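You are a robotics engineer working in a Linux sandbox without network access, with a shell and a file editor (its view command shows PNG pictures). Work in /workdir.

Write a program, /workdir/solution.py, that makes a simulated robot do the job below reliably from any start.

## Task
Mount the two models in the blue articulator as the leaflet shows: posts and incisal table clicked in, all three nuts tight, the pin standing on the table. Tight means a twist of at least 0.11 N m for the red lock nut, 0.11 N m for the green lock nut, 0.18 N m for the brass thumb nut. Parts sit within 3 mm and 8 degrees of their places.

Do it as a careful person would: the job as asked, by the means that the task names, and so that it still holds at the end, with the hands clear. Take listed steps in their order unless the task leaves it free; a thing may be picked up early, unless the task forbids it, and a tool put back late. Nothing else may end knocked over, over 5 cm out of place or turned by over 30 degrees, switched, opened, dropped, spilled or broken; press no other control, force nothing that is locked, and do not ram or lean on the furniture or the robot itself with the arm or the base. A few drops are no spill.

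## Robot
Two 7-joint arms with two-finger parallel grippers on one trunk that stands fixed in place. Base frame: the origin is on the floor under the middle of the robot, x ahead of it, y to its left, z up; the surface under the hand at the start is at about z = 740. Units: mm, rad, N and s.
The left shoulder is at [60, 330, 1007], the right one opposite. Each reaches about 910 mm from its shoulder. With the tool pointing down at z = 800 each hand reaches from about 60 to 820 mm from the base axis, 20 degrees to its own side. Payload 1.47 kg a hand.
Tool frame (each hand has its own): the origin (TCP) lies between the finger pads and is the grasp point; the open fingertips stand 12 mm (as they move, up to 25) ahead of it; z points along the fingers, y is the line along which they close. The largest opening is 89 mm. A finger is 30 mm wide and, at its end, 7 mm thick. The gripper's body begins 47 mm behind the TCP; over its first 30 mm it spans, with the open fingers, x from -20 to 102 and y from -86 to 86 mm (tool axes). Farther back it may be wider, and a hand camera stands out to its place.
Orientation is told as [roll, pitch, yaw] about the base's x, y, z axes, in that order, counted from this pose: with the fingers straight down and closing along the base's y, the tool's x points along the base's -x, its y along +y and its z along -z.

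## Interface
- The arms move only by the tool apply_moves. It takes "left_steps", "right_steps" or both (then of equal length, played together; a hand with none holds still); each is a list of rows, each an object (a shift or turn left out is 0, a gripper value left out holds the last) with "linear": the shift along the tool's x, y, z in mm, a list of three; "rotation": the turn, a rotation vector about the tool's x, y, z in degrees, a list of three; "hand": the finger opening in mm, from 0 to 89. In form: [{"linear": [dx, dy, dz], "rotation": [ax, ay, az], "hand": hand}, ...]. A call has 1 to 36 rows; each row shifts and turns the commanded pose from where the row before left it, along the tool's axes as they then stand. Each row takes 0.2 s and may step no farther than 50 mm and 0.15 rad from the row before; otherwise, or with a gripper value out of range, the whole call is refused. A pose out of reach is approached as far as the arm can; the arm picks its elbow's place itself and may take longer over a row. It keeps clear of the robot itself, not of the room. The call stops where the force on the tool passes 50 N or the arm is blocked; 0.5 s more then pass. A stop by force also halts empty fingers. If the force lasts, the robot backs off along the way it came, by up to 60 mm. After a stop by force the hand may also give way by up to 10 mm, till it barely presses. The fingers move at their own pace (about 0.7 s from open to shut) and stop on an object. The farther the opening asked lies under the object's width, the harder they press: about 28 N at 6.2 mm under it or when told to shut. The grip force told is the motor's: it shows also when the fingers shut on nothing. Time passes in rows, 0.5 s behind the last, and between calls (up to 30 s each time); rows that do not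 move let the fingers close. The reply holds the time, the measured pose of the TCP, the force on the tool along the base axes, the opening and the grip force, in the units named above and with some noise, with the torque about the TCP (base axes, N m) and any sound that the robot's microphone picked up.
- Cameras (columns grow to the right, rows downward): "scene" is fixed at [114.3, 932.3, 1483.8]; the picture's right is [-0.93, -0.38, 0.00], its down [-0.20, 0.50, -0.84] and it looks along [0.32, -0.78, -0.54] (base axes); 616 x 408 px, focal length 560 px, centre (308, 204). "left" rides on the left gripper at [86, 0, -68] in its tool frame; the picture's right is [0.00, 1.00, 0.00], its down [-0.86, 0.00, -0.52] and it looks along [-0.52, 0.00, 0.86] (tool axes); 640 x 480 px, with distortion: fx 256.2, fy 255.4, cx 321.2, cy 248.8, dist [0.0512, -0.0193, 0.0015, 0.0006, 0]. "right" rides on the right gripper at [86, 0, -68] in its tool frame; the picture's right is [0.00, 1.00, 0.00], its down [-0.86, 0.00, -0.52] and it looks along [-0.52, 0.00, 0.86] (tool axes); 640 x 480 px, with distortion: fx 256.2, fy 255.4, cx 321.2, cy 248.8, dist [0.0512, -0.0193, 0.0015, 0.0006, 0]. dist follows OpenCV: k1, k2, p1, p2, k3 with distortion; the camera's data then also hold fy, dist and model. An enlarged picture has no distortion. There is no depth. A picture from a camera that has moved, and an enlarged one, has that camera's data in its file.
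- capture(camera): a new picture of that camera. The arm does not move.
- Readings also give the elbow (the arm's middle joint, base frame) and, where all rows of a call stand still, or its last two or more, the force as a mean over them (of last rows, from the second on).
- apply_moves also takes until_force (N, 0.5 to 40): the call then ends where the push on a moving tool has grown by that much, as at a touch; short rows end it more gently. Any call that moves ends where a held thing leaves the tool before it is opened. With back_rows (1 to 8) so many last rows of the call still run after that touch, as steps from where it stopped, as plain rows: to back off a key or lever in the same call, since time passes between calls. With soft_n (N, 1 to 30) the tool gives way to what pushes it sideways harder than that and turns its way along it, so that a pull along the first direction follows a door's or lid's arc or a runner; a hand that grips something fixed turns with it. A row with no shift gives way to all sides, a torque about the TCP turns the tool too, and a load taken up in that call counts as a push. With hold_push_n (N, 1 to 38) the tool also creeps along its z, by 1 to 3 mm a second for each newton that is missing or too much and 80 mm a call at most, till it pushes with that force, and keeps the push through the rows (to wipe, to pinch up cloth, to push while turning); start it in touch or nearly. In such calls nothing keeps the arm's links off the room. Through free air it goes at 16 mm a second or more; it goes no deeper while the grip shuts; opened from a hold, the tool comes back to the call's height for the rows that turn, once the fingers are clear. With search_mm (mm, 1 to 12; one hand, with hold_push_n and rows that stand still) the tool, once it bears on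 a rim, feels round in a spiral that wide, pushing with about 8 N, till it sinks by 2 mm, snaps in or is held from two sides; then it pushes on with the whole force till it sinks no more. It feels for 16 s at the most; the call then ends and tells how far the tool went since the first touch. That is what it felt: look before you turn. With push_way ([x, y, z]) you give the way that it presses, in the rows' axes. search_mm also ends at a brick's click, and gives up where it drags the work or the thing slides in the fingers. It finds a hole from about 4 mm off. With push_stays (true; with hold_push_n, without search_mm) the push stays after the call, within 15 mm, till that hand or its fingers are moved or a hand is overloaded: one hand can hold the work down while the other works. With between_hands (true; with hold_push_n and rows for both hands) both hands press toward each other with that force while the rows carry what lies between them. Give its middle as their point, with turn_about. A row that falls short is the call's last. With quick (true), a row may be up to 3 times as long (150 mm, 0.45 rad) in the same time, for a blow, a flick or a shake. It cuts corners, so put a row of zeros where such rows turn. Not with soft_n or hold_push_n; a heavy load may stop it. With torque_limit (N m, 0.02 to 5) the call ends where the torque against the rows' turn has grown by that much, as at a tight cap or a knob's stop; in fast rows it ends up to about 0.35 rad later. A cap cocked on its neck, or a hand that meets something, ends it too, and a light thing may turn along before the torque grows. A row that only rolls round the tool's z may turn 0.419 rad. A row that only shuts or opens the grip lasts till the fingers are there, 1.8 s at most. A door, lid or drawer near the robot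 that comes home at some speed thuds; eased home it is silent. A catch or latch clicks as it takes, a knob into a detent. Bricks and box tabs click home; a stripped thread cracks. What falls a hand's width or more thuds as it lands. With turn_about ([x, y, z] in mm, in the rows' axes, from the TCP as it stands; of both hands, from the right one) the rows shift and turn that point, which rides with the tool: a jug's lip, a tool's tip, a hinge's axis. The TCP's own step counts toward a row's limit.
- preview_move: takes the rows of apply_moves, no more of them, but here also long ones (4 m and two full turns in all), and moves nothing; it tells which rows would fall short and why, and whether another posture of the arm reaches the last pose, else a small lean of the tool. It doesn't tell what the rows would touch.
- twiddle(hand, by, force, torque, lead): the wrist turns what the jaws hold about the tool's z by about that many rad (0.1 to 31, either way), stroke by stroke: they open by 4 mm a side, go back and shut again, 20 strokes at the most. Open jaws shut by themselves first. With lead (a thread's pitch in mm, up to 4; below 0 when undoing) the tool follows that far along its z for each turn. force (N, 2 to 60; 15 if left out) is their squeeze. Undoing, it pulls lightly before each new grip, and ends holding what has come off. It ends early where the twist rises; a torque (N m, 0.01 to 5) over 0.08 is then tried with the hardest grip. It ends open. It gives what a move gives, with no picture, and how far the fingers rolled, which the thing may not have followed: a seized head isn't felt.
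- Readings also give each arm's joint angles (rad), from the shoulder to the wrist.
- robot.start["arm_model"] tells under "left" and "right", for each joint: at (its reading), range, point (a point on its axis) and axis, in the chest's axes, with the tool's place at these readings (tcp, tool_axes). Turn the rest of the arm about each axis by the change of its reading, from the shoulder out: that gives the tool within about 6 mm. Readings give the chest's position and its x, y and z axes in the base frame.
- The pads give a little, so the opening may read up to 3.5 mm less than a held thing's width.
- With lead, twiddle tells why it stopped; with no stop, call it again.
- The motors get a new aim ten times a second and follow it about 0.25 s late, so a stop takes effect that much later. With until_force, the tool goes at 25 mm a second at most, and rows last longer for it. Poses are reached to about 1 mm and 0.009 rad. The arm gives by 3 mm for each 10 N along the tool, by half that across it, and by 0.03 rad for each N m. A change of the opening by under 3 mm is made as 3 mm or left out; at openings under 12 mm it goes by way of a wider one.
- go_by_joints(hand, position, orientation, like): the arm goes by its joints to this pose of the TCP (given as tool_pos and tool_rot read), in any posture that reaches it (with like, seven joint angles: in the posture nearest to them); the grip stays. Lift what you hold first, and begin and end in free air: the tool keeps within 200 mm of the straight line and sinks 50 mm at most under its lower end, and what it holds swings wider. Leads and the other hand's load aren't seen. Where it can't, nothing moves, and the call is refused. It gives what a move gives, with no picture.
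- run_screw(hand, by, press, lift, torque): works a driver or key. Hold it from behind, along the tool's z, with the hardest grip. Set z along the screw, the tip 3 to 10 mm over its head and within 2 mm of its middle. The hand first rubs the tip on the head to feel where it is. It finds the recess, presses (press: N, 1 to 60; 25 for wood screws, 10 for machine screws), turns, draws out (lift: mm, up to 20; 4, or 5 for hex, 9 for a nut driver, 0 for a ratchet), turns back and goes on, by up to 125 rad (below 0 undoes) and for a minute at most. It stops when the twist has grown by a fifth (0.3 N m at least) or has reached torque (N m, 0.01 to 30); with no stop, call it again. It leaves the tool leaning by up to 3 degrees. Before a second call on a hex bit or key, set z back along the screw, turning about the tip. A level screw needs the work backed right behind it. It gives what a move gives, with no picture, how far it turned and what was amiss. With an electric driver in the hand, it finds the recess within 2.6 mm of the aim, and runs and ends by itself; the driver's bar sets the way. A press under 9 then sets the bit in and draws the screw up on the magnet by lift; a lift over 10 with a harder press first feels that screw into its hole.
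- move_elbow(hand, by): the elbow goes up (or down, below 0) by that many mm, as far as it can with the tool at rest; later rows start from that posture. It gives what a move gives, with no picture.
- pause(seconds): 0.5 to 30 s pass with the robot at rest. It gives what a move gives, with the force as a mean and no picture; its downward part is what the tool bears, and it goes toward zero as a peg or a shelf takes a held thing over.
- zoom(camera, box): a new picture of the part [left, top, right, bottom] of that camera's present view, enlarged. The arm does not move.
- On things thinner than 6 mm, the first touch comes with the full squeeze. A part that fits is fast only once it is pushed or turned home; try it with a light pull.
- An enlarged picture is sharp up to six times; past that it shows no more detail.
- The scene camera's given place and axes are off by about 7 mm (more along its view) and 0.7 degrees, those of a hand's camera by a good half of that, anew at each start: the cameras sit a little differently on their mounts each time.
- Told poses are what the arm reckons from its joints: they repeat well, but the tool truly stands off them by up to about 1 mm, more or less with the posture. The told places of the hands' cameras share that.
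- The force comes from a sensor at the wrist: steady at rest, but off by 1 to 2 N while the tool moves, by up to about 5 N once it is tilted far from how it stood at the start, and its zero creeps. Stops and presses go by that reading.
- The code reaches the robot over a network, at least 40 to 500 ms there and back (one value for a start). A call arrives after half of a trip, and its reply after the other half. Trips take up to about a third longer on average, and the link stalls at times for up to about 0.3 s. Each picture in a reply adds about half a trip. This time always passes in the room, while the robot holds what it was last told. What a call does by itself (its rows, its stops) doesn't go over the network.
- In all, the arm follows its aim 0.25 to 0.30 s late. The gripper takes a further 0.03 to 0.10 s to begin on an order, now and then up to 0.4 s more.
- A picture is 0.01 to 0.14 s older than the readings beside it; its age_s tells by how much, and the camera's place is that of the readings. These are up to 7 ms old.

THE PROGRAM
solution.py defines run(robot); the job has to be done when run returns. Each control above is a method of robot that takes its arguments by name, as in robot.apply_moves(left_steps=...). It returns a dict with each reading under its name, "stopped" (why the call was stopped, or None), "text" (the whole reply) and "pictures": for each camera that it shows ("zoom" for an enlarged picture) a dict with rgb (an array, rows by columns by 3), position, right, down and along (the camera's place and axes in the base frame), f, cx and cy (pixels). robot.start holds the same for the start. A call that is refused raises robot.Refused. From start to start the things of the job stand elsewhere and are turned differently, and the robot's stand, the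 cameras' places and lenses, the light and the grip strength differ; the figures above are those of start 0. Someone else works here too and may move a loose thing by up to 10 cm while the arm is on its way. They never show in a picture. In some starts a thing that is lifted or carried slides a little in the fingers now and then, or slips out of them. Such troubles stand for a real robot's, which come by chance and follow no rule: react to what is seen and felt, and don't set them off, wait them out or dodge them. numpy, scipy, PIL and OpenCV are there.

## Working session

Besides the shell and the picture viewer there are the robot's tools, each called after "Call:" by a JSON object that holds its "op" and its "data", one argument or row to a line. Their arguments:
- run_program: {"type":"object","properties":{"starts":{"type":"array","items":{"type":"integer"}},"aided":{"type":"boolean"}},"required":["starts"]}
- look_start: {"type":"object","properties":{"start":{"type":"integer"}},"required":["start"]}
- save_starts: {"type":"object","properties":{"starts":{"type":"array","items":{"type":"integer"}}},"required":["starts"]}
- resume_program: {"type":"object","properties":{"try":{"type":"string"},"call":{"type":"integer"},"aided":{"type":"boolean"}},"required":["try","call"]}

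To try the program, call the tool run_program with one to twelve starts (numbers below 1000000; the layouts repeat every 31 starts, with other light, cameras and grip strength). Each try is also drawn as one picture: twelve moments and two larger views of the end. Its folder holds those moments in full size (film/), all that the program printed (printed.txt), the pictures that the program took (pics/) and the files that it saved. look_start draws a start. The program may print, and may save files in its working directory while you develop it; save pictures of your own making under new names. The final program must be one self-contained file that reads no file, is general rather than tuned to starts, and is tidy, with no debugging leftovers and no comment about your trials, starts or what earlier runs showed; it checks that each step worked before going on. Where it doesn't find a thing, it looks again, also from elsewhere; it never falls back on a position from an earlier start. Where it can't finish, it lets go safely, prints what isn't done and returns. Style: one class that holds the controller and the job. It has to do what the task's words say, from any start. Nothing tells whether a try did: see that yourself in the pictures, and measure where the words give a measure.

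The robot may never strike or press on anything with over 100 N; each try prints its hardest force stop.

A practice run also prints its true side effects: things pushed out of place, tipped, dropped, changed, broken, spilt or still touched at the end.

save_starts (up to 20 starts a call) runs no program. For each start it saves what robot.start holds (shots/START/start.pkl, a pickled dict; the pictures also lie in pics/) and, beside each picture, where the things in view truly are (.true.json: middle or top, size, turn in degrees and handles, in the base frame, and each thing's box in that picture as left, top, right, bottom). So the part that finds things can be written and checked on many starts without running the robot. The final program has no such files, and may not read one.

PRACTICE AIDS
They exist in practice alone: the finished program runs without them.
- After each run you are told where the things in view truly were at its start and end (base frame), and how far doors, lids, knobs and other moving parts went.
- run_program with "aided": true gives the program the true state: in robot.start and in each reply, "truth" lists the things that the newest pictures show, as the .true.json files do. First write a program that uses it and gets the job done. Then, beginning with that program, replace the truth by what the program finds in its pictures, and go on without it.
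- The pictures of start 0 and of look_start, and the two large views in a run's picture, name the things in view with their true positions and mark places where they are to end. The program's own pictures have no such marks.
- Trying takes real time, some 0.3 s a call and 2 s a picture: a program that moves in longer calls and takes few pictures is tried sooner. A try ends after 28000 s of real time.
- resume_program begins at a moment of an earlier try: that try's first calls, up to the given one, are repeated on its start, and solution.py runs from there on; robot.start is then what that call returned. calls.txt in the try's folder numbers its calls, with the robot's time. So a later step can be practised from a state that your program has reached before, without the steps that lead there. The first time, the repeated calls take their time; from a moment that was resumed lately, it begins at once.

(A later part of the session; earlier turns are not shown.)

```bash
cd /workdir && sed -n 1,420p src/c_job.py
```

```text
GOOD, FAIR = 0.38, 0.3  # shares of a model's edges that a sure and a likely fit meet


class Articulator:
    """The controller of both arms, and the job."""

    def __init__(self, robot):
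        self.robot = robot
        self.reading = dict(robot.start)
        self.parts = make_parts()
        self.aim = {hand: self.tool(hand) for hand in SIDE}
        self.mount = {hand: MOUNT for hand in SIDE}
        self.shoulder = {hand: np.add(robot.start['chest position'], robot.start['arm_model'][hand]['point'][0])
                         for hand in SIDE}
        self.lens = {hand: robot.start['pictures'][hand] for hand in SIDE}
        self.parked = set()
        self.where = {}
        self.held = None
        self.mounted = []
        self.racked = set(RACKED)
        self.leeway = {name: 2.3 if name in STACK else 3.5 for name in ORDER}
        self.strangers = np.zeros((0, 3))
        self.misses = []
        self.shaken = False
        self.snapped = False
        self.bias = 0.0

    # ------------------------------------------------------------ moving

    def note(self, reply):
        self.reading.update(reply)
        self.snapped |= 'snap' in str(reply.get('heard'))
        return reply

    def tool(self, hand):
        T = np.eye(4)
        T[:3, :3] = Rotation.from_euler('xyz', self.reading[hand + '_tool_rot']).as_matrix()
        T[:3, 3] = self.reading[hand + '_tool_pos']
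        return T @ DOWN

    def opening(self, hand):
        return self.reading[hand + '_grip_width']

    def force(self, hand):
        return np.array(self.reading[hand + '_contact_force'], float)

    def holding(self, hand):
        return self.held is not None and self.held.hand == hand

    def play(self, hand, poses, grip=None, rest=0, **options):
        """Takes the tool through the poses, one a row. Returns why it was stopped, if it was."""
        poses = list(poses) + [poses[-1] if len(poses) else self.aim[hand]] * rest
        for first in range(0, len(poses), 36):
            rows = []
            for T in poses[first:first + 36]:
                step = inv(self.aim[hand]) @ T
                rows.append({'linear': step[:3, 3].tolist(), 'rotation': (turn_of(step) / DEG).tolist()})
                self.aim[hand] = T
            if grip is not None:
                rows[0]['hand'] = float(np.clip(grip, 0, 89))
            stopped = self.note(self.robot.apply_moves(**{hand + '_steps': rows}, **options))['stopped']
            distance, angle = gap(self.aim[hand], self.tool(hand))
            if stopped or distance > 2 or angle > 0.015 or 'hold_push_n' in options:
                self.aim[hand] = self.tool(hand)
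            if stopped or (distance > 6 or angle > 0.06) and 'hold_push_n' not in options:
                return stopped or 'fell short'
        return None

    def line(self, hand, goal, step=40.0, **options):
        return self.play(hand, between(self.aim[hand], goal, step), **options)

    def approach(self, hand, goal, height):
        """Sinks to about a height over the goal, taking out the lag that friction leaves in the joints."""
        self.line(hand, self.within_reach(hand, raised(goal, max(height + 4, self.aim[hand][2, 3] - goal[2, 3]))), 15)
        for level in height + np.array([4, 2, 1, 0, -0.5, -1, -1.5]):
            stopped = self.line(hand, raised(goal, level), 4, rest=2, until_force=7)
            if stopped:
                return stopped
            miss, self.bias = inv(raised(goal, level)) @ self.tool(hand), np.clip(self.force(hand)[2], -4, 4)
            if level < height + 3 and np.hypot(*(self.tool(hand) - goal)[:2, 3]) < 0.35:
                break
            self.aim[hand] = raised(goal, level) @ pose(0.6 * miss[:3, 3], 0.6 * turn_of(miss))
        return None

    def grip(self, hand, opening):
        self.play(hand, [], grip=opening, rest=3)

    def slack(self, hand, T):
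        """How much farther the arm could stretch at this pose."""
        flange = T[:3, 3] - 247 * T[:3, 2] - self.shoulder[hand]
        along = flange @ T[:3, 2]
        return 631 - np.hypot(along, np.linalg.norm(flange - along * T[:3, 2]) - 76)

    def within_reach(self, hand, T):
        inward = unit((self.shoulder[hand] - T[:3, 3]) * [1, 1, 0])
        for _ in range(4):
            T = pose(inward * max(0.0, -self.slack(hand, T))) @ T
        return T

    def bearing(self, hand, point):
        return np.arctan2(point[1] - self.shoulder[hand][1], point[0] - self.shoulder[hand][0])

    def wrist(self, hand, T):
        """The wrist's turn, from its stop with the camera toward the shoulder."""
        return wrap(SIDE[hand] * (yaw_of(T) - self.bearing(hand, T[:3, 3])) - 155 * DEG) + 155 * DEG

    def bend(self, hand, T):
        """About the sine of the wrist's bend; to get below zero, the forearm tends to roll over."""
        flange = T[:3, 3] - 247 * T[:3, 2] - self.shoulder[hand]
        span = np.clip(np.linalg.norm(flange), 100, 648)
        pitch = np.arcsin(-unit(flange)[2]) + np.arccos((span ** 2 + 351 ** 2 - 298 ** 2) / (2 * 351 * span))
        return -np.sin(pitch) * T[:3, 2] @ unit(flange * [1, 1, 0]) - np.cos(pitch) * T[2, 2]

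    def obstacles(self, *without):
        clouds = [apply(T, self.parts[name].model.cloud) for name, T in self.where.items() if name not in without]
        return np.concatenate(clouds + [self.strangers])

    def distance(self, points, *without):
        """How near the points come to anything, as seen from above."""
        return cKDTree(self.obstacles(*without)[:, :2]).query(points[:, :2])[0].min()

    def route(self, hand, goal, rise, retreat):
        """Up, across and down, with the wrist turning the way round that its joint allows."""
        start = self.aim[hand]
        turned = self.reading[hand + '_joint angles'][6] + np.pi - 15 * DEG
        first = turned + wrap(self.wrist(hand, start) - turned)
        yaws = [self.bearing(hand, T[:3, 3]) + SIDE[hand] * turn
                for T, turn in ((start, first), (goal, self.wrist(hand, goal)))]
        leans = [flat(yaw=-yaw) @ T for yaw, T in zip(yaws, (start, goal))]
        corners = [start]
        for t in np.linspace(0, 1, 2 + int(max(abs(yaws[1] - yaws[0]) / 0.25, gap(start, goal)[0] / 78))):
            T = flat(yaw=yaws[0] + t * (yaws[1] - yaws[0])) @ leans[0] @ pose(turn=t * turn_of(inv(leans[0]) @ leans[1]))
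            T[:3, 3] = start[:3, 3] + t * (goal[:3, 3] - start[:3, 3])
            T[0, 3] -= retreat * min(1.0, 4 * t, 4 - 4 * t)
            if rise:
                T[2, 3] = max(start[2, 3], goal[2, 3]) + rise
            corners.append(self.within_reach(hand, T))
        corners.append(goal)
        return [T for A, B in zip(corners, corners[1:]) if np.dot(gap(A, B), [1, 100]) > 0.01 for T in between(A, B)]

    def fly(self, hand, goal, grip=None):
        """Goes to a pose in free air, by the lowest route that keeps clear of everything."""
        cloud, opening = self.obstacles(), max(self.opening(hand), grip or 0)
        load = self.holding(hand) and (cKDTree(cloud), apply(self.held.pose, self.parts[self.held.name].model.cloud[::3]))

        def clearance(T):
            free = min(hand_clearance(T, opening, cloud), *heights(T, opening))
            if load:
                points = apply(T, load[1])
                free = min(free, load[0].query(points, distance_upper_bound=40)[0].min(), points[:, 2].min() - TABLE)
            return free

        wanted = min(18.0, clearance(self.aim[hand]) - 1, clearance(goal) - 1)
        best, path = -1.0, []
        for rise, retreat in ((0, 0), (1, 0), (30, 0), (60, 0), (95, 0), (60, 70), (130, 0), (110, 80), (170, 130)):
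            poses = self.route(hand, goal, rise, retreat)
            free = min(map(clearance, poses), default=wanted)
            if free > best:
                best, path = free, poses
            if free >= wanted:
                break
        stopped = self.play(hand, path, grip=grip, rest=2)
        if not stopped and gap(self.tool(hand), goal)[0] > 1.5:
            stopped = self.line(hand, goal, rest=2)
        return not stopped and np.dot(gap(self.tool(hand), goal), [1, 100]) < 8

    def travel(self, hand, goal, grip=None):
        """Takes a hand to a pose over the work, with the other one out of its way. Tells if it got there."""
        self.park('left' if hand == 'right' else 'right')
        for _ in range(2):
            if self.twisted(hand):
                self.note(self.robot.move_elbow(hand=hand, by=150))
                self.aim[hand] = self.tool(hand)
            if self.twisted(hand, 1.9 if self.holding(hand) else 1.0):
                self.park(hand)
            self.parked.discard(hand)
            arrived = self.fly(hand, goal, grip)
            if not self.twisted(hand, 1.9):
                break
        return arrived

    def twisted(self, hand, limit=1.0):
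        return np.abs(np.take(self.reading[hand + '_joint angles'], [2, 4])).max() > limit

    def park(self, hand):
        """Takes a hand aside and, if its arm has wound itself up, back to a plain posture."""
        rest = tool_pose(self.shoulder[hand] + (400, 200 * SIDE[hand], -20), 120 * DEG * SIDE[hand])
        if hand in self.parked:
            return
        if self.tool(hand)[2, 3] < rest[2, 3] + 40:
            self.fly(hand, rest)
        if self.twisted(hand) or gap(self.tool(hand), rest)[0] > 10:
            try:
                self.note(self.robot.go_by_joints(hand=hand, position=rest[:3, 3].tolist(),
                                                  orientation=[0, 0, yaw_of(rest)], like=PLAIN_POSTURE))
                self.aim[hand] = self.tool(hand)
            except self.robot.Refused:
                self.fly(hand, rest)
        self.parked.add(hand)

    # ------------------------------------------------------------ looking

    def pixels(self, hand, T, points):
        """Where points would lie in the hand camera's whole picture with the tool at T."""
        lens, d = self.lens[hand], apply(inv(T @ self.mount[hand]), points)
        xy = d[:, :2] / np.maximum(d[:, 2:], 1.0)
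        r2 = np.minimum((xy ** 2).sum(1, keepdims=True), 2.5)
        return xy * (1 + lens['dist'][0] * r2 + lens['dist'][1] * r2 ** 2) * lens['f'] + [lens['cx'], lens['cy']]

    def shoot(self, hand, points, margin=0.0, name=None):
        """An enlarged picture of the points and a margin round them, with what could hide the named part in it."""
        T, size = self.tool(hand), np.array(self.lens[hand]['rgb'].shape[1::-1])
        pixels = self.pixels(hand, T, np.concatenate([points + d for d in np.r_[np.eye(3)[:2], -np.eye(3)[:2]] * margin]))
        low, high = pixels.min(0) - 3, pixels.max(0) + 3
        half = size * np.clip(((high - low) / size).max(), 1 / 6, 1) / 2
        middle = np.clip((low + high) / 2, half, size - half)
        area = np.round(np.r_[middle - half, middle + half]).astype(int).tolist()
        picture = self.robot.zoom(camera=hand, box=area)['pictures']['zoom']
        axes = np.stack([picture['right'], picture['down'], picture['along']], 1)
        T[:3, :3] = Rotation.from_matrix(axes @ MOUNT[:3, :3].T).as_matrix()
        carried = {self.held.name: T @ self.held.pose} if self.holding(hand) else {}
        others = [(self.parts[other].model, at) for other, at in {**self.where, **carried}.items()
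                  if other != name and np.linalg.norm(at[:2, 3] - points[:, :2].mean(0)) < 200]
        return SimpleNamespace(hand=hand, tool=T, camera=T @ self.mount[hand], f=picture['f'], cx=picture['cx'],
                               cy=picture['cy'], image=cv2.GaussianBlur(picture['rgb'].astype(np.float32), (0, 0), 1.0),
                               others=[(finger_model(round(self.opening(hand))), T)] + others)

    def wide_view(self, hand):
        view = self.shoot(hand, apply(self.tool(hand), [(0, 0, 200)]), 900)
        view.tones = tones(view)
        return view

    def measure(self, hand, name, guess, span=4.0, swing=6 * DEG, doubt=(0.6, 0.004)):
        """Fits a part within span and swing of a guess; doubt is that in its height and lean."""
        p = self.parts[name]
        shot = self.shoot(hand, apply(guess, p.model.corners), span + 2, name)
        step = max(1.0, span / 9)
        turn = 1.6 * step / np.linalg.norm((p.model.high - p.model.low)[:2] / 2.4)
        count = int(min(swing, np.pi / p.fold) / turn + 0.5) if p.fold else 0
        poses = [about(guess, guess[:3, 3], (0, 0, k * turn)) for k in range(-count, count + 1)]
        spread = (3, 3, doubt[0], doubt[1], doubt[1], 0.1 if p.fold else 1e-4)
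        fits = [refine([shot], p.model, T, spread, 1.5 * step)
                for T in search([shot], p.model, poses, lattice(np.eye(3)[:2], span, step), step)]
        return max(fits, key=lambda fit: fit[1], default=(guess, 0.0)) + (shot,)

    def fit_held(self, shot, guess, span, swing, keep, skews=(0,)):
        """The best fit of the held part, slid by span and swung by swing degrees at most between the pads.

        Returns its worth, which also grows with how much of the part it shows, its pose and its score.
        """
        p, step, closing = self.parts[self.held.name], max(1.0, span / 14), shot.tool[:3, 1]
        pads = apply(shot.tool, (0, 0, fingertip(self.opening(shot.hand)) - self.held.hold.depth / 2))
        poses = [about(guess, pads, (closing * a + np.cross(closing, guess[:3, 2]) * b) * DEG)
                 for a in range(-swing, swing + 1, 3) for b in skews]
        spread = (1, 1, 0.6, 0.03, 0.03, 0.04 if p.fold else 1e-4)
        starts = [guess] + search([shot], p.model, poses, lattice(shot.tool[:3, [0, 2]].T, span, step), step, keep)
        fits = [refine([shot], p.model, T, spread, 2.0) for T in starts]
        return max(((score * shown([shot], p.model, T) ** 0.5 * (1.05 if T is fits[0][0] else 1), T, score)
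                    for T, score in fits), key=lambda fit: fit[0])

    def measure_held(self, hand):
        """Finds how the part sits between the fingers, looking again if it has moved far. Returns the score."""
        name = self.held.name
        skews = range(-8, 9, 2) if self.parts[name].tall else (0,)
        for _ in range(3):
            shot = self.shoot(hand, apply(self.tool(hand) @ self.held.pose, self.parts[name].model.corners), 7, name)
            guess = shot.tool @ self.held.pose
            near = self.fit_held(shot, guess, 6, 12, 3, skews)
            far = self.fit_held(shot, self.fit_held(shot, guess, 21, 27, 6)[1], 5, 12, 3, skews)
            _, T, score = far if far[0] > 1.1 * near[0] else near
            self.held.pose = inv(shot.tool) @ T
            if np.dot(gap(guess, T), [1, 30]) < 4:
                break
        return score

    def go_round(self, hand, points, distance):
        """Stops the hand at up to five poses round the points, from which its camera sees them ahead of the fingers."""
        middle, cloud = (points.min(0) + points.max(0)) / 2, self.obstacles()
        sight = apply(self.mount[hand], (0, -0.17 * distance, 0.985 * distance))
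        for turn, tilts in ((25, (-15, -25)), (85, (10, -5, -20)), (150, (0, 20, 35, 50)), (225, (20, 35, 5, 50)),
                            (295, (-10, 5, -25))):
            for tilt in tilts:
                T = tool_pose(middle, self.bearing(hand, middle) + SIDE[hand] * turn * DEG, tilt * DEG)
                T = self.within_reach(hand, T @ pose(-sight))
                pixels = self.pixels(hand, T, points)
                seen = (pixels > 10).all() and (pixels < (630, 340)).all()
                if seen and 10 * DEG < self.wrist(hand, T) < 320 * DEG and hand_clearance(T, 89, cloud) > 25:
                    if self.travel(hand, T, 89):
                        yield T
                    break

    def calibrate(self, hand):
        """Finds how the camera sits on the hand, from views of the frame all round."""
        frame, shots = self.parts['frame'].model, []
        for _ in self.go_round(hand, apply(self.where['frame'], frame.corners), 240):
            guess = shots[-1].seen if shots else self.where['frame']
            T, _, shot = self.measure(hand, 'frame', guess, 18, 6 * DEG, (5, 0.015))
            shot.seen, score = refine([shot], frame, T, (3, 3, 5, 0.02, 0.02, 0.02))
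            shot.edges = find_edges(shot, frame, shot.seen, 0.8)
            shots += [shot] * int(score > 0.4)
        if len(shots) < 3:
            return False
        start, mount = flat(*shots[0].seen[:2, 3], TABLE, yaw_of(shots[0].seen)), self.mount[hand]

        def errors(x):
            return np.concatenate([edge_errors(s.edges, start @ flat(*x[6:10]),
                                               pose(x[10 + 3 * k:13 + 3 * k]) @ s.tool @ mount @ pose(x[:3], x[3:6]))
                                   for k, s in enumerate(shots)])

        spread = np.r_[4, 4, 5, 0.008, 0.008, 0.008, 20, 20, 0.2, 0.1, np.full(3 * len(shots), 0.25)]
        x = np.zeros(len(spread))
        for tolerance in (15, 5, 1.5, 0.5, 0.3):
            x, score = solve(errors, [s.edges for s in shots], x, spread, tolerance)
        if score > 0.4:
            self.mount[hand], self.where['frame'] = mount @ pose(x[:3], x[3:6]), start @ flat(*x[6:10])
        return score > 0.4

    # ------------------------------------------------------------ finding

    def survey(self, names, everywhere=False):
        """Looks over the table for these parts, first where the first one was. Returns the views, and what is missing."""
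        before, quality, views = dict(self.where), dict.fromkeys(names, 0.0), []
        stations = [('left', 420, 150), ('left', 680, 150), ('right', 420, -290), ('right', 680, -290)]
        if not everywhere and names[0] in before:
            stations.sort(key=lambda s: np.linalg.norm(before[names[0]][:2, 3] - s[1:] - (60, 0)))
        further = [('right', 540, -70), ('left', 540, 330), ('right', 540, -460), ('left', 330, -60)]
        for hand, x, y in stations + further:
            if min(quality.values()) > 0.2 and (len(views) >= len(stations) or not everywhere):
                break
            T = tool_pose((0, 0, 0), np.pi, 27 * DEG)
            T = self.within_reach(hand, pose((x, y, TABLE + 380) - apply(T, self.mount[hand][:3, 3])) @ T)
            if not self.travel(hand, T, None if self.holding(hand) else 89):
                continue
            view = self.wide_view(hand)
            views.append(view)
            for name in names:
                p = self.parts[name]
                for likeness, guess in spots(view, p.model, p.colour, p.fold):
                    if name == 'rack':
                        likeness *= self.rack_signs(view, guess, before)
                    known = quality[name] > 0.3 and gap(guess, self.where[name])[0] < 25
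                    taken = not everywhere and name in ORDER and self.distance(guess[None, :3, 3], name) < 8
                    if likeness > max(0.35, quality[name]) and not known and not taken:
                        swing = 12 * DEG if np.ptp(p.model.corners) > 100 else np.pi
                        T, score, _ = self.measure(hand, name, guess, 16, swing, (3, 0.01))
                        if score > (FAIR if everywhere else GOOD) and likeness * score > quality[name]:
                            quality[name] = likeness * score
                            self.settle(name, self.face_rack(hand, upright(T)) if name == 'rack' else upright(T))
        return views, [name for name in names if not quality[name]]

    def rack_signs(self, view, guess, before):
        """What tells the rack from other white bars: its last place, or else the colours of its posts."""
        if 'rack' in before:
            return 1.5 * (gap(guess, before['rack'])[0] < 190)
        heads = apply(guess, [[(x, y, 71) for x in range(-64, 65, 4) for y in (-12, -4, 4, 12)]])
        masks = [painted(view, self.parts[name].colour).astype(np.float32) for name in POSTS]
        return 0.9 * sum(min(1.0, 30 * sample(mask, project(view, heads)[0]).mean()) for mask in masks)

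    def face_rack(self, hand, T):
        """The rack's pose, turned the way round in which the parts that it holds fit best."""
        for name in self.racked:
            self.where.pop(name, None)
        return max((T, T @ flat(yaw=np.pi)), key=lambda T: sum(
            self.measure(hand, name, T @ RACKED[name], 3, 0)[1] for name in self.racked))

    def settle(self, name, T):
        """Notes where a part stands, and with it what it carries."""
        if name == 'frame':
            self.where.update({rider: T @ inv(self.where[name]) @ self.where[rider] for rider in self.mounted})
        if name == 'rack':
            self.where.update({rider: T @ RACKED[rider] for rider in self.racked})
        self.where[name] = T

    def map_table(self, names):
        """Finds these parts, and takes everything else on the table as something to keep clear of."""
        views, missing = self.survey(names, everywhere=True)
        if missing:
            raise RuntimeError('cannot find the ' + ' or the '.join(missing))
        self.strangers = relief(views, [(self.parts[name].model, self.where[name]) for name in names])

    def hunt(self, name, place):
        """Looks round a place for a part, whichever way up it may lie. Tells if it is found."""
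        p, place = self.parts[name], np.r_[place[:2], TABLE]
        hand = max(SIDE, key=lambda hand: self.slack(hand, tool_pose(place, 0)))
        alike = [(self.parts[other].model, T) for other, T in self.where.items()
                 if other != name and self.parts[other].colour == p.colour]
        alike += [(MOUTH, self.where['rack'] @ RACKED[post]) for post in POSTS if p.colour == 'black']
        views = [self.wide_view(hand) for _ in self.go_round(hand, place + lattice(np.eye(3)[:2], 40, 40), 280)]
        found = lumps(views, p.colour, alike, self.obstacles(name)) if len(views) > 1 else []
        found = [(np.linalg.norm(point - place) - 25 * np.log(size), point) for point, size in found
                 if cKDTree(self.strangers[:, :2]).query(point[:2])[0] > 6]
        for _, point in sorted(found, key=lambda f: f[0])[:3]:
            reach = np.linalg.norm(p.model.corners - p.head, axis=1).max() + 6
            ring = point + np.c_[circle(reach, corners=8), np.zeros(8)]
            shots = [self.shoot(hand, ring, 0, name) for _ in self.go_round(hand, point + 0.6 * (ring - point), 220)]
            shots.sort(key=lambda shot: unit(point - shot.camera[:3, 3])[2])
            T, score = fit_any_way(shots, p.model, p.fold, p.head, point) if len(shots) > 1 else (None, 0.0)
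            if score > GOOD:
                self.racked.discard(name)
                self.where[name] = upright(T) if standing(T) else T
                return True
        return False

    def sight(self, name, fallen):
        """Looks over the table for a standing part. A fallen one may only seem to stand, so it is looked at all round."""
        missing = self.survey([name])[1]
        if fallen and not missing:
            self.hunt(name, self.where[name][:3, 3])
        return not missing

    def find(self, name, fallen=False):
        """Looks for a part that has been moved, on its own or with the rack, or that has fallen."""
        last = apply(self.where[name], self.parts[name].model.middle)
        if name in self.racked:
            self.survey(['rack'])
            if np.linalg.norm(apply(self.where[name], self.parts[name].model.middle) - last) > 6:
                return
        places = sorted(product((450, 690), (-280, 0, 280)), key=lambda place: np.linalg.norm(last[:2] - place))
        ways = [partial(self.hunt, name, place) for place in [last] + places + [last] if name in ORDER]
        if name not in RACKED:
```

```bash
cd /workdir && sed -n 420,720p src/c_job.py
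```

```text
        if name not in RACKED:
            ways.insert(int(fallen), partial(self.sight, name, fallen))
            ways.append(partial(self.sight, name, fallen))
        if not any(way() for way in ways):
            raise RuntimeError(f'cannot find the {name}')

    def locate(self, hand, name):
        """Measures a part from where the hand is. Tells if it was there; if not, it is looked for."""
        guess = self.where[name]
        doubt = (0.6, 0.004) if standing(guess) else (0.8, 0.03)
        for span, swing in ((5, 6), (16, 25), (45, 45))[:3 if name == 'frame' else 2 - tumbled(guess)]:
            T, score, _ = self.measure(hand, name, guess, span, swing * DEG, doubt)
            if score > (FAIR if tumbled(guess) else GOOD):
                if not tumbled(guess) or gap(T, guess)[0] >= 2:
                    self.settle(name, upright(T) if standing(guess) else T)
                return True
        self.find(name, tumbled(guess))
        return False

    # ------------------------------------------------------------ choosing a grasp

    def awkwardness(self, hand, T, opening, lift, cloud):
        """What speaks against gripping or letting go at this pose, coming from above; inf if it can't be done."""
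        lean, (tips, body) = lean_of(T @ DOWN) / DEG, heights(T, opening)
        if lean > 80 or tips < 0.3 or body < 3:
            return np.inf
        slack, wrist = min(self.slack(hand, T), self.slack(hand, raised(T, lift))), abs(self.wrist(hand, T) / DEG - 166)
        if slack < 0 or wrist > 156 - max(0.0, lean - 25):
            return np.inf
        cloud = cloud[cloud[:, 2] > TABLE + min(tips, body) - 2]
        free = min(body + 10, *(hand_clearance(raised(T, h), opening, cloud) for h in (0, 8, 20, lift)))
        if free < 1.5:
            return np.inf
        strain = 0.25 * max(0.0, lean - 48) + 0.15 * max(0.0, wrist - 125) + 60 * max(0.0, -self.bend(hand, T))
        return lean / 2 + 60 / free + 30 / (slack + 8) + strain

    def best_target(self, name, hand, hold, G, targets, cloud, limit=np.inf):
        """The cost and pose of the best target for a part in the grasp G, if one comes under the limit."""
        p, best = self.parts[name], (limit, None)
        for target in targets:
            cost = drawback(p, target)
            if cost < best[0]:
                cost += self.awkwardness(hand, target @ G, hold.gape - 1, max(40, p.entry + 8), cloud)
                best = (cost, target) if cost < best[0] else best
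        return best

    def plan(self, name, source, targets, ways, limit=np.inf, beside=()):
        """The handiest hand, and of the ways a hold and grasp, to take a part from its source to a target.

        At the target, the parts named in beside are known to leave room for the fingers.
        """
        clouds = [self.obstacles() if tumbled(source) else self.obstacles(name), self.obstacles(name, *beside)]
        near = [cloud[np.linalg.norm(cloud[:, :2] - T[:2, 3], axis=1) < 340]
                for cloud, T in zip(clouds, [source] + targets)]
        best = None
        for (hold, G), hand in product(ways, SIDE):
            cost = (hand in self.parked) + 0.7 * min(gap(self.aim[hand], source @ G)[1], 1.0)
            opening, least = hold.width + 11 if tumbled(source) else hold.gape + 4, lean_of(source @ G @ DOWN) / DEG / 2
            cost += self.awkwardness(hand, source @ G, opening, 40, near[0]) if cost + least < limit else np.inf
            if cost < limit:
                cost += 30 * sum(np.dot(gap(source @ G, T), [1, 60]) < 16 for T in self.misses)
                more, target = self.best_target(name, hand, hold, squared(hold, G), targets, near[1], limit - cost)
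                if target is not None:
                    limit = cost + more
                    best = SimpleNamespace(cost=limit, name=name, hand=hand, hold=hold, grasp=G, opening=opening,
                                           target=target)
        return best

    def seats(self, name):
        """All the poses that count as a part's seat."""
        fold = self.parts[name].fold or 12
        return [self.where['frame'] @ self.parts[name].seat @ flat(yaw=2 * np.pi * k / fold) for k in range(fold)]

    def nearest_seat(self, name):
        return min(self.seats(name), key=lambda T: gap(T, self.where[name])[1])

    def plan_mounting(self, name, source, tilt):
        """A grasp that takes a part straight to its seat. Of parts that lie tumbled, only tall ones go that way."""
        p = self.parts[name]
        ways = grasps(p.grips, tilt)
        if tumbled(source):
            ways = [(hold, G) for hold in (p.grips + p.spare) * p.tall for hold, G in pinches(hold, source)
                    if lean_of(G @ DOWN) < (tilt + 9) * DEG]
        return self.plan(name, source, self.seats(name), ways, beside=STACK * (name in STACK))

    def plan_righting(self, name):
        """The grasp and the landing at a free place that bring a tumbled part nearest to upright."""
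        p, source, best = self.parts[name], self.where[name], None
        for spots, hold in product(islice(self.clearings(name), 4), p.grips + p.spare):
            ways = pinches(hold, source)
            best = ways and self.plan(name, source, landings(p, hold, spots), ways, best.cost if best else np.inf) or best
        return best

    def plan_moving(self, name, shun):
        """A grasp and a free place for a part: clear of the shunned points, or else one to mount it from."""
        p = self.parts[name]
        for spots in self.clearings(name, shun):
            if not len(shun):
                spots = [T for T in spots if self.plan_mounting(name, T, 0)]
            plan = spots and self.plan(name, self.where[name], spots, grasps(p.grips + p.spare, 64))
            if plan:
                return plan
        return None

    def plan_nudge(self, name):
        """The hand, its first pose and the shift of a push with shut fingers that takes a part into the open."""
        points, others = apply(self.where[name], self.parts[name].model.cloud), self.obstacles(name)
        middle, cloud = points.mean(0), self.obstacles()
        beneath = (cKDTree(points[:, :2]).query(others[:, :2])[0] < 2) & (others[:, 2] < middle[2])
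        level = others[beneath, 2].max(initial=TABLE) + 2
        walls, ground = cKDTree(others[others[:, 2] > level]), cKDTree(others[:, :2])
        tightest = min(3.0, walls.query(points)[0].min() - 1)

        def merit(shift):
            room = ground.query((points + shift)[:, :2])[0].min()
            reach = max(self.slack(hand, tool_pose(middle + shift + (0, 0, 50), 0)) for hand in SIDE)
            return min(room, 45) + min(reach, 20) - 0.1 * np.linalg.norm(shift)

        shifts = np.concatenate([circle(length, corners=18) for length in (35, 60, 85)]) @ np.eye(2, 3)
        for shift in sorted(shifts, key=merit, reverse=True):
            if min(walls.query(points + t * shift)[0].min() for t in np.linspace(0, 1, 20)) < tightest:
                continue
            offers = []
            for yaw, tilt in product(range(0, 360, 20), (0, 20, -20, 40, -40)):
                T = tool_pose(middle, yaw * DEG, tilt * DEG) @ pose((np.sign(tilt) * 12, 0, -fingertip(0)))
                T = raised(T, level - TABLE - heights(T, 0)[0])
                while min(hand_clearance(raised(T, h), 0, points) for h in (0, 8, 20)) < 4:
                    T = pose(-3 * unit(shift)) @ T
                offers += [(self.awkwardness(hand, T, 0, 40, cloud), hand, T) for hand in SIDE]
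            for cost, hand, T in sorted(offers, key=lambda offer: offer[0])[:12]:
                cost += sum(self.awkwardness(hand, pose(t * shift) @ T, 0, 40, others) for t in (0.33, 0.67, 1))
                if cost < np.inf:
                    return hand, T, shift
        raise RuntimeError(f'cannot get hold of the {name}')

    def clearings(self, name, shun=()):
        """Free places for a part in easy reach, best first, each as its poses at twelve turns."""
        places = np.array(list(product(range(390, 640, 20), range(-380, 340, 20))), float)
        cloud, m = np.concatenate([self.obstacles(name), *shun]), self.parts[name].model
        room = cKDTree(cloud[:, :2]).query(places)[0] - max(np.linalg.norm(m.corners[:, :2], axis=1).max(), m.middle[2])
        merit = np.where(room > 8, np.minimum(room, 55), -np.inf)
        merit -= 0.08 * np.linalg.norm(places - (480, self.where['frame'][1, 3] / 2), axis=1)
        while np.isfinite(merit.max()):
            place = places[merit.argmax()]
            merit[np.linalg.norm(places - place, axis=1) < 70] = -np.inf
            yield [flat(*place, TABLE, yaw * DEG) for yaw in range(0, 360, 30)]

    # ------------------------------------------------------------ handling

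    def push(self, hand, force, **options):
        """Presses straight down for a moment, giving way sideways."""
        options = options or {'soft_n': 2 if force > 10 else 1}
        return self.play(hand, [], rest=10, hold_push_n=float(np.clip(force + self.bias, 1, 38)),
                         push_way=(-self.aim[hand][2, :3]).tolist(), **options)

    def touch(self, hand, goal, height, force=5):
        """Sinks from a height over the goal till something bears the hand."""
        return (self.approach(hand, goal, height)
                or self.line(hand, raised(goal, -8), 1.5, until_force=force))

    def rise(self, hand, height, **options):
        return self.line(hand, self.within_reach(hand, raised(self.aim[hand], height)), 10, rest=1, **options)

    def pick(self, plan):
        """Looks at the part once more and grips it. Tells if the fingers have it."""
        name, hand, hold = plan.name, plan.hand, plan.hold
        seen, cloud = self.where[name], self.obstacles()
        lookouts = [self.within_reach(hand, raised(seen @ plan.grasp, height)) for height in range(75, 180, 20)]
        self.travel(hand, max(lookouts, key=lambda T: min(12, hand_clearance(T, 89, cloud))), 89)
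        if not self.locate(hand, name):
            return False
        goal = self.where[name] @ plan.grasp
        if np.dot(gap(seen, self.where[name]), [1, 40]) > 8 or self.slack(hand, raised(goal, 40)) < -5:
            return False
        self.grip(hand, plan.opening)
        self.fly(hand, raised(goal, 40))
        if not self.line(hand, goal, 5, until_force=6, rest=1):
            self.grip(hand, hold.width - 9)  # shut on nothing, the fingers would swing into the table
            if -5 < self.opening(hand) - hold.width < 2.5:
                self.grip(hand, 0)
                self.held = SimpleNamespace(name=name, hand=hand, hold=hold, source=self.where.pop(name))
                self.held.pose = inv(squared(hold, inv(self.held.source) @ self.tool(hand)))
                self.racked.discard(name)
                return True
            self.grip(hand, plan.opening)
        self.misses.append(goal)
        self.shaken |= name in ORDER and self.near_frame(name, 45)
        self.rise(hand, 60)
        return False

    def lift(self):
        """Raises the held part and tells if it came along. A post that slides between the pads is set back."""
        name, hand, source, start = self.held.name, self.held.hand, self.held.source, self.aim[self.held.hand]
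        self.rise(hand, 40)
        if name not in POSTS or tumbled(source) or self.opening(hand) < self.held.hold.width - 4:
            return True
        if self.measure_held(hand) > GOOD and self.offset(source)[0] > 27:
            return True
        self.line(hand, start, 4, until_force=4)
        self.let_go()
        self.where[name] = source
        self.misses.append(start)
        return False

    def still_held(self):
        """Tells if the part is between the fingers. If it has gone, it is looked for."""
        name, hand = self.held.name, self.held.hand
        if self.opening(hand) < self.held.hold.width - 4:
            self.grip(hand, 0)
        if self.opening(hand) > 3:
            return True
        self.where[name], self.held = upright(self.tool(hand) @ self.held.pose), None
        self.shaken |= self.near_frame(name, 45)
        self.find(name, fallen=True)
        self.shaken |= self.near_frame(name, 15)
        return False

    def near_frame(self, name, distance):
        frame, points = (apply(self.where[n], self.parts[n].model.cloud)[:, :2] for n in ('frame', name))
        return cKDTree(frame).query(points)[0].min() < distance

    def carry(self, target):
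        """Takes the held part over a target and finds how it sits in the fingers. Tells if it is still held."""
        hand, height = self.held.hand, max(55, self.parts[self.held.name].entry + 20)
        if not self.still_held():
            return False
        arrived = self.travel(hand, self.within_reach(hand, raised(target @ inv(self.held.pose), height)))
        if not self.still_held():
            return False
        self.held.sure = self.measure_held(hand) > GOOD and arrived
        return True

    def let_go(self, lift=True):
        name, hand = self.held.name, self.held.hand
        self.where[name] = self.tool(hand) @ self.held.pose
        self.grip(hand, self.held.hold.gape)
        self.held = None
        if lift:
            self.rise(hand, 35)
            self.rise(hand, 35)
            self.grip(hand, 89)

    def put_down(self, target):
        """Sets the held part on the table, and looks how it has come to rest."""
        name, hand = self.held.name, self.held.hand
        if self.carry(target):
            self.touch(hand, target @ inv(self.held.pose), 8, 4)
            if self.still_held():
                self.let_go()
                if standing(self.where[name]):
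                    self.where[name] = upright(self.where[name])
                else:
                    self.find(name, fallen=True)

    def put_back(self):
        """Gets rid of the held part, at a free place."""
        name, hand, hold, cloud = self.held.name, self.held.hand, self.held.hold, self.obstacles()
        offers = [self.best_target(name, hand, hold, inv(self.held.pose), landings(self.parts[name], hold, spots), cloud)
                  for spots in islice(self.clearings(name), 4)]
        self.put_down(min(offers + [(1e6, self.held.source)], key=lambda offer: offer[0])[1])

    def nudge(self, name):
        """Pushes a part that can't be gripped where it lies into the open, and looks how it has come to rest."""
        hand, start, shift = self.plan_nudge(name)
        self.travel(hand, self.within_reach(hand, raised(start, 45)), 0)
        if not self.approach(hand, start, 2):
            self.line(hand, pose(shift) @ start, 4, until_force=6)
            self.where[name] = pose((self.tool(hand) - start)[:3, 3] * [1, 1, 0]) @ self.where[name]
        self.rise(hand, 45)
        self.find(name, fallen=True)

    def set_aside(self, name, shun=()):
        """Moves a part to a free place, setting it upright as far as the hand can."""
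        plan = self.plan_righting(name) if tumbled(self.where[name]) else self.plan_moving(name, shun)
        if not plan and name in self.racked:
            raise RuntimeError(f'cannot get the {name} out of the rack')
        if not plan:
            self.nudge(name)
        elif self.pick(plan) and self.lift():
            self.put_down(plan.target)

    # ------------------------------------------------------------ bringing the frame within reach

    def workable(self, frame, margin):
        """Tells if a hand can stand straight over each lock nut with the frame at this pose."""
        over = [frame @ self.parts[name].seat @ grasp(self.parts[name].grips[0], 0) for name in ('green nut', 'red nut')]
        return all(max(self.slack(hand, raised(T, 40)) for hand in SIDE) > margin for T in over)

    def plan_shift(self):
        """The shortest way to a workable pose of the frame: that pose, the ground swept and the parts in the way."""
        frame, outline = self.where['frame'], self.parts['frame'].model.cloud
        outline, best = outline[outline[:, 2] < 3], None
        loose = [name for name in self.where if name not in self.mounted and name not in self.racked and name != 'frame']
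        clouds = {name: apply(self.where[name], self.parts[name].model.cloud) for name in loose}
        fixed = cKDTree(np.r_[self.strangers, clouds.pop('rack')][:, :2])
        trees = {name: cKDTree(cloud[:, :2]) for name, cloud in clouds.items()}
        steps = product(range(-150, 1, 5), range(-90, 91, 10), range(-20, 21, 10))
        for cost, (x, y, yaw) in sorted((np.hypot(x, y) + 0.8 * abs(yaw), (x, y, yaw)) for x, y, yaw in steps):
            if best and cost > best[0]:
                break
            goal = pose((x, y, 0)) @ frame @ flat(yaw=yaw * DEG)
```

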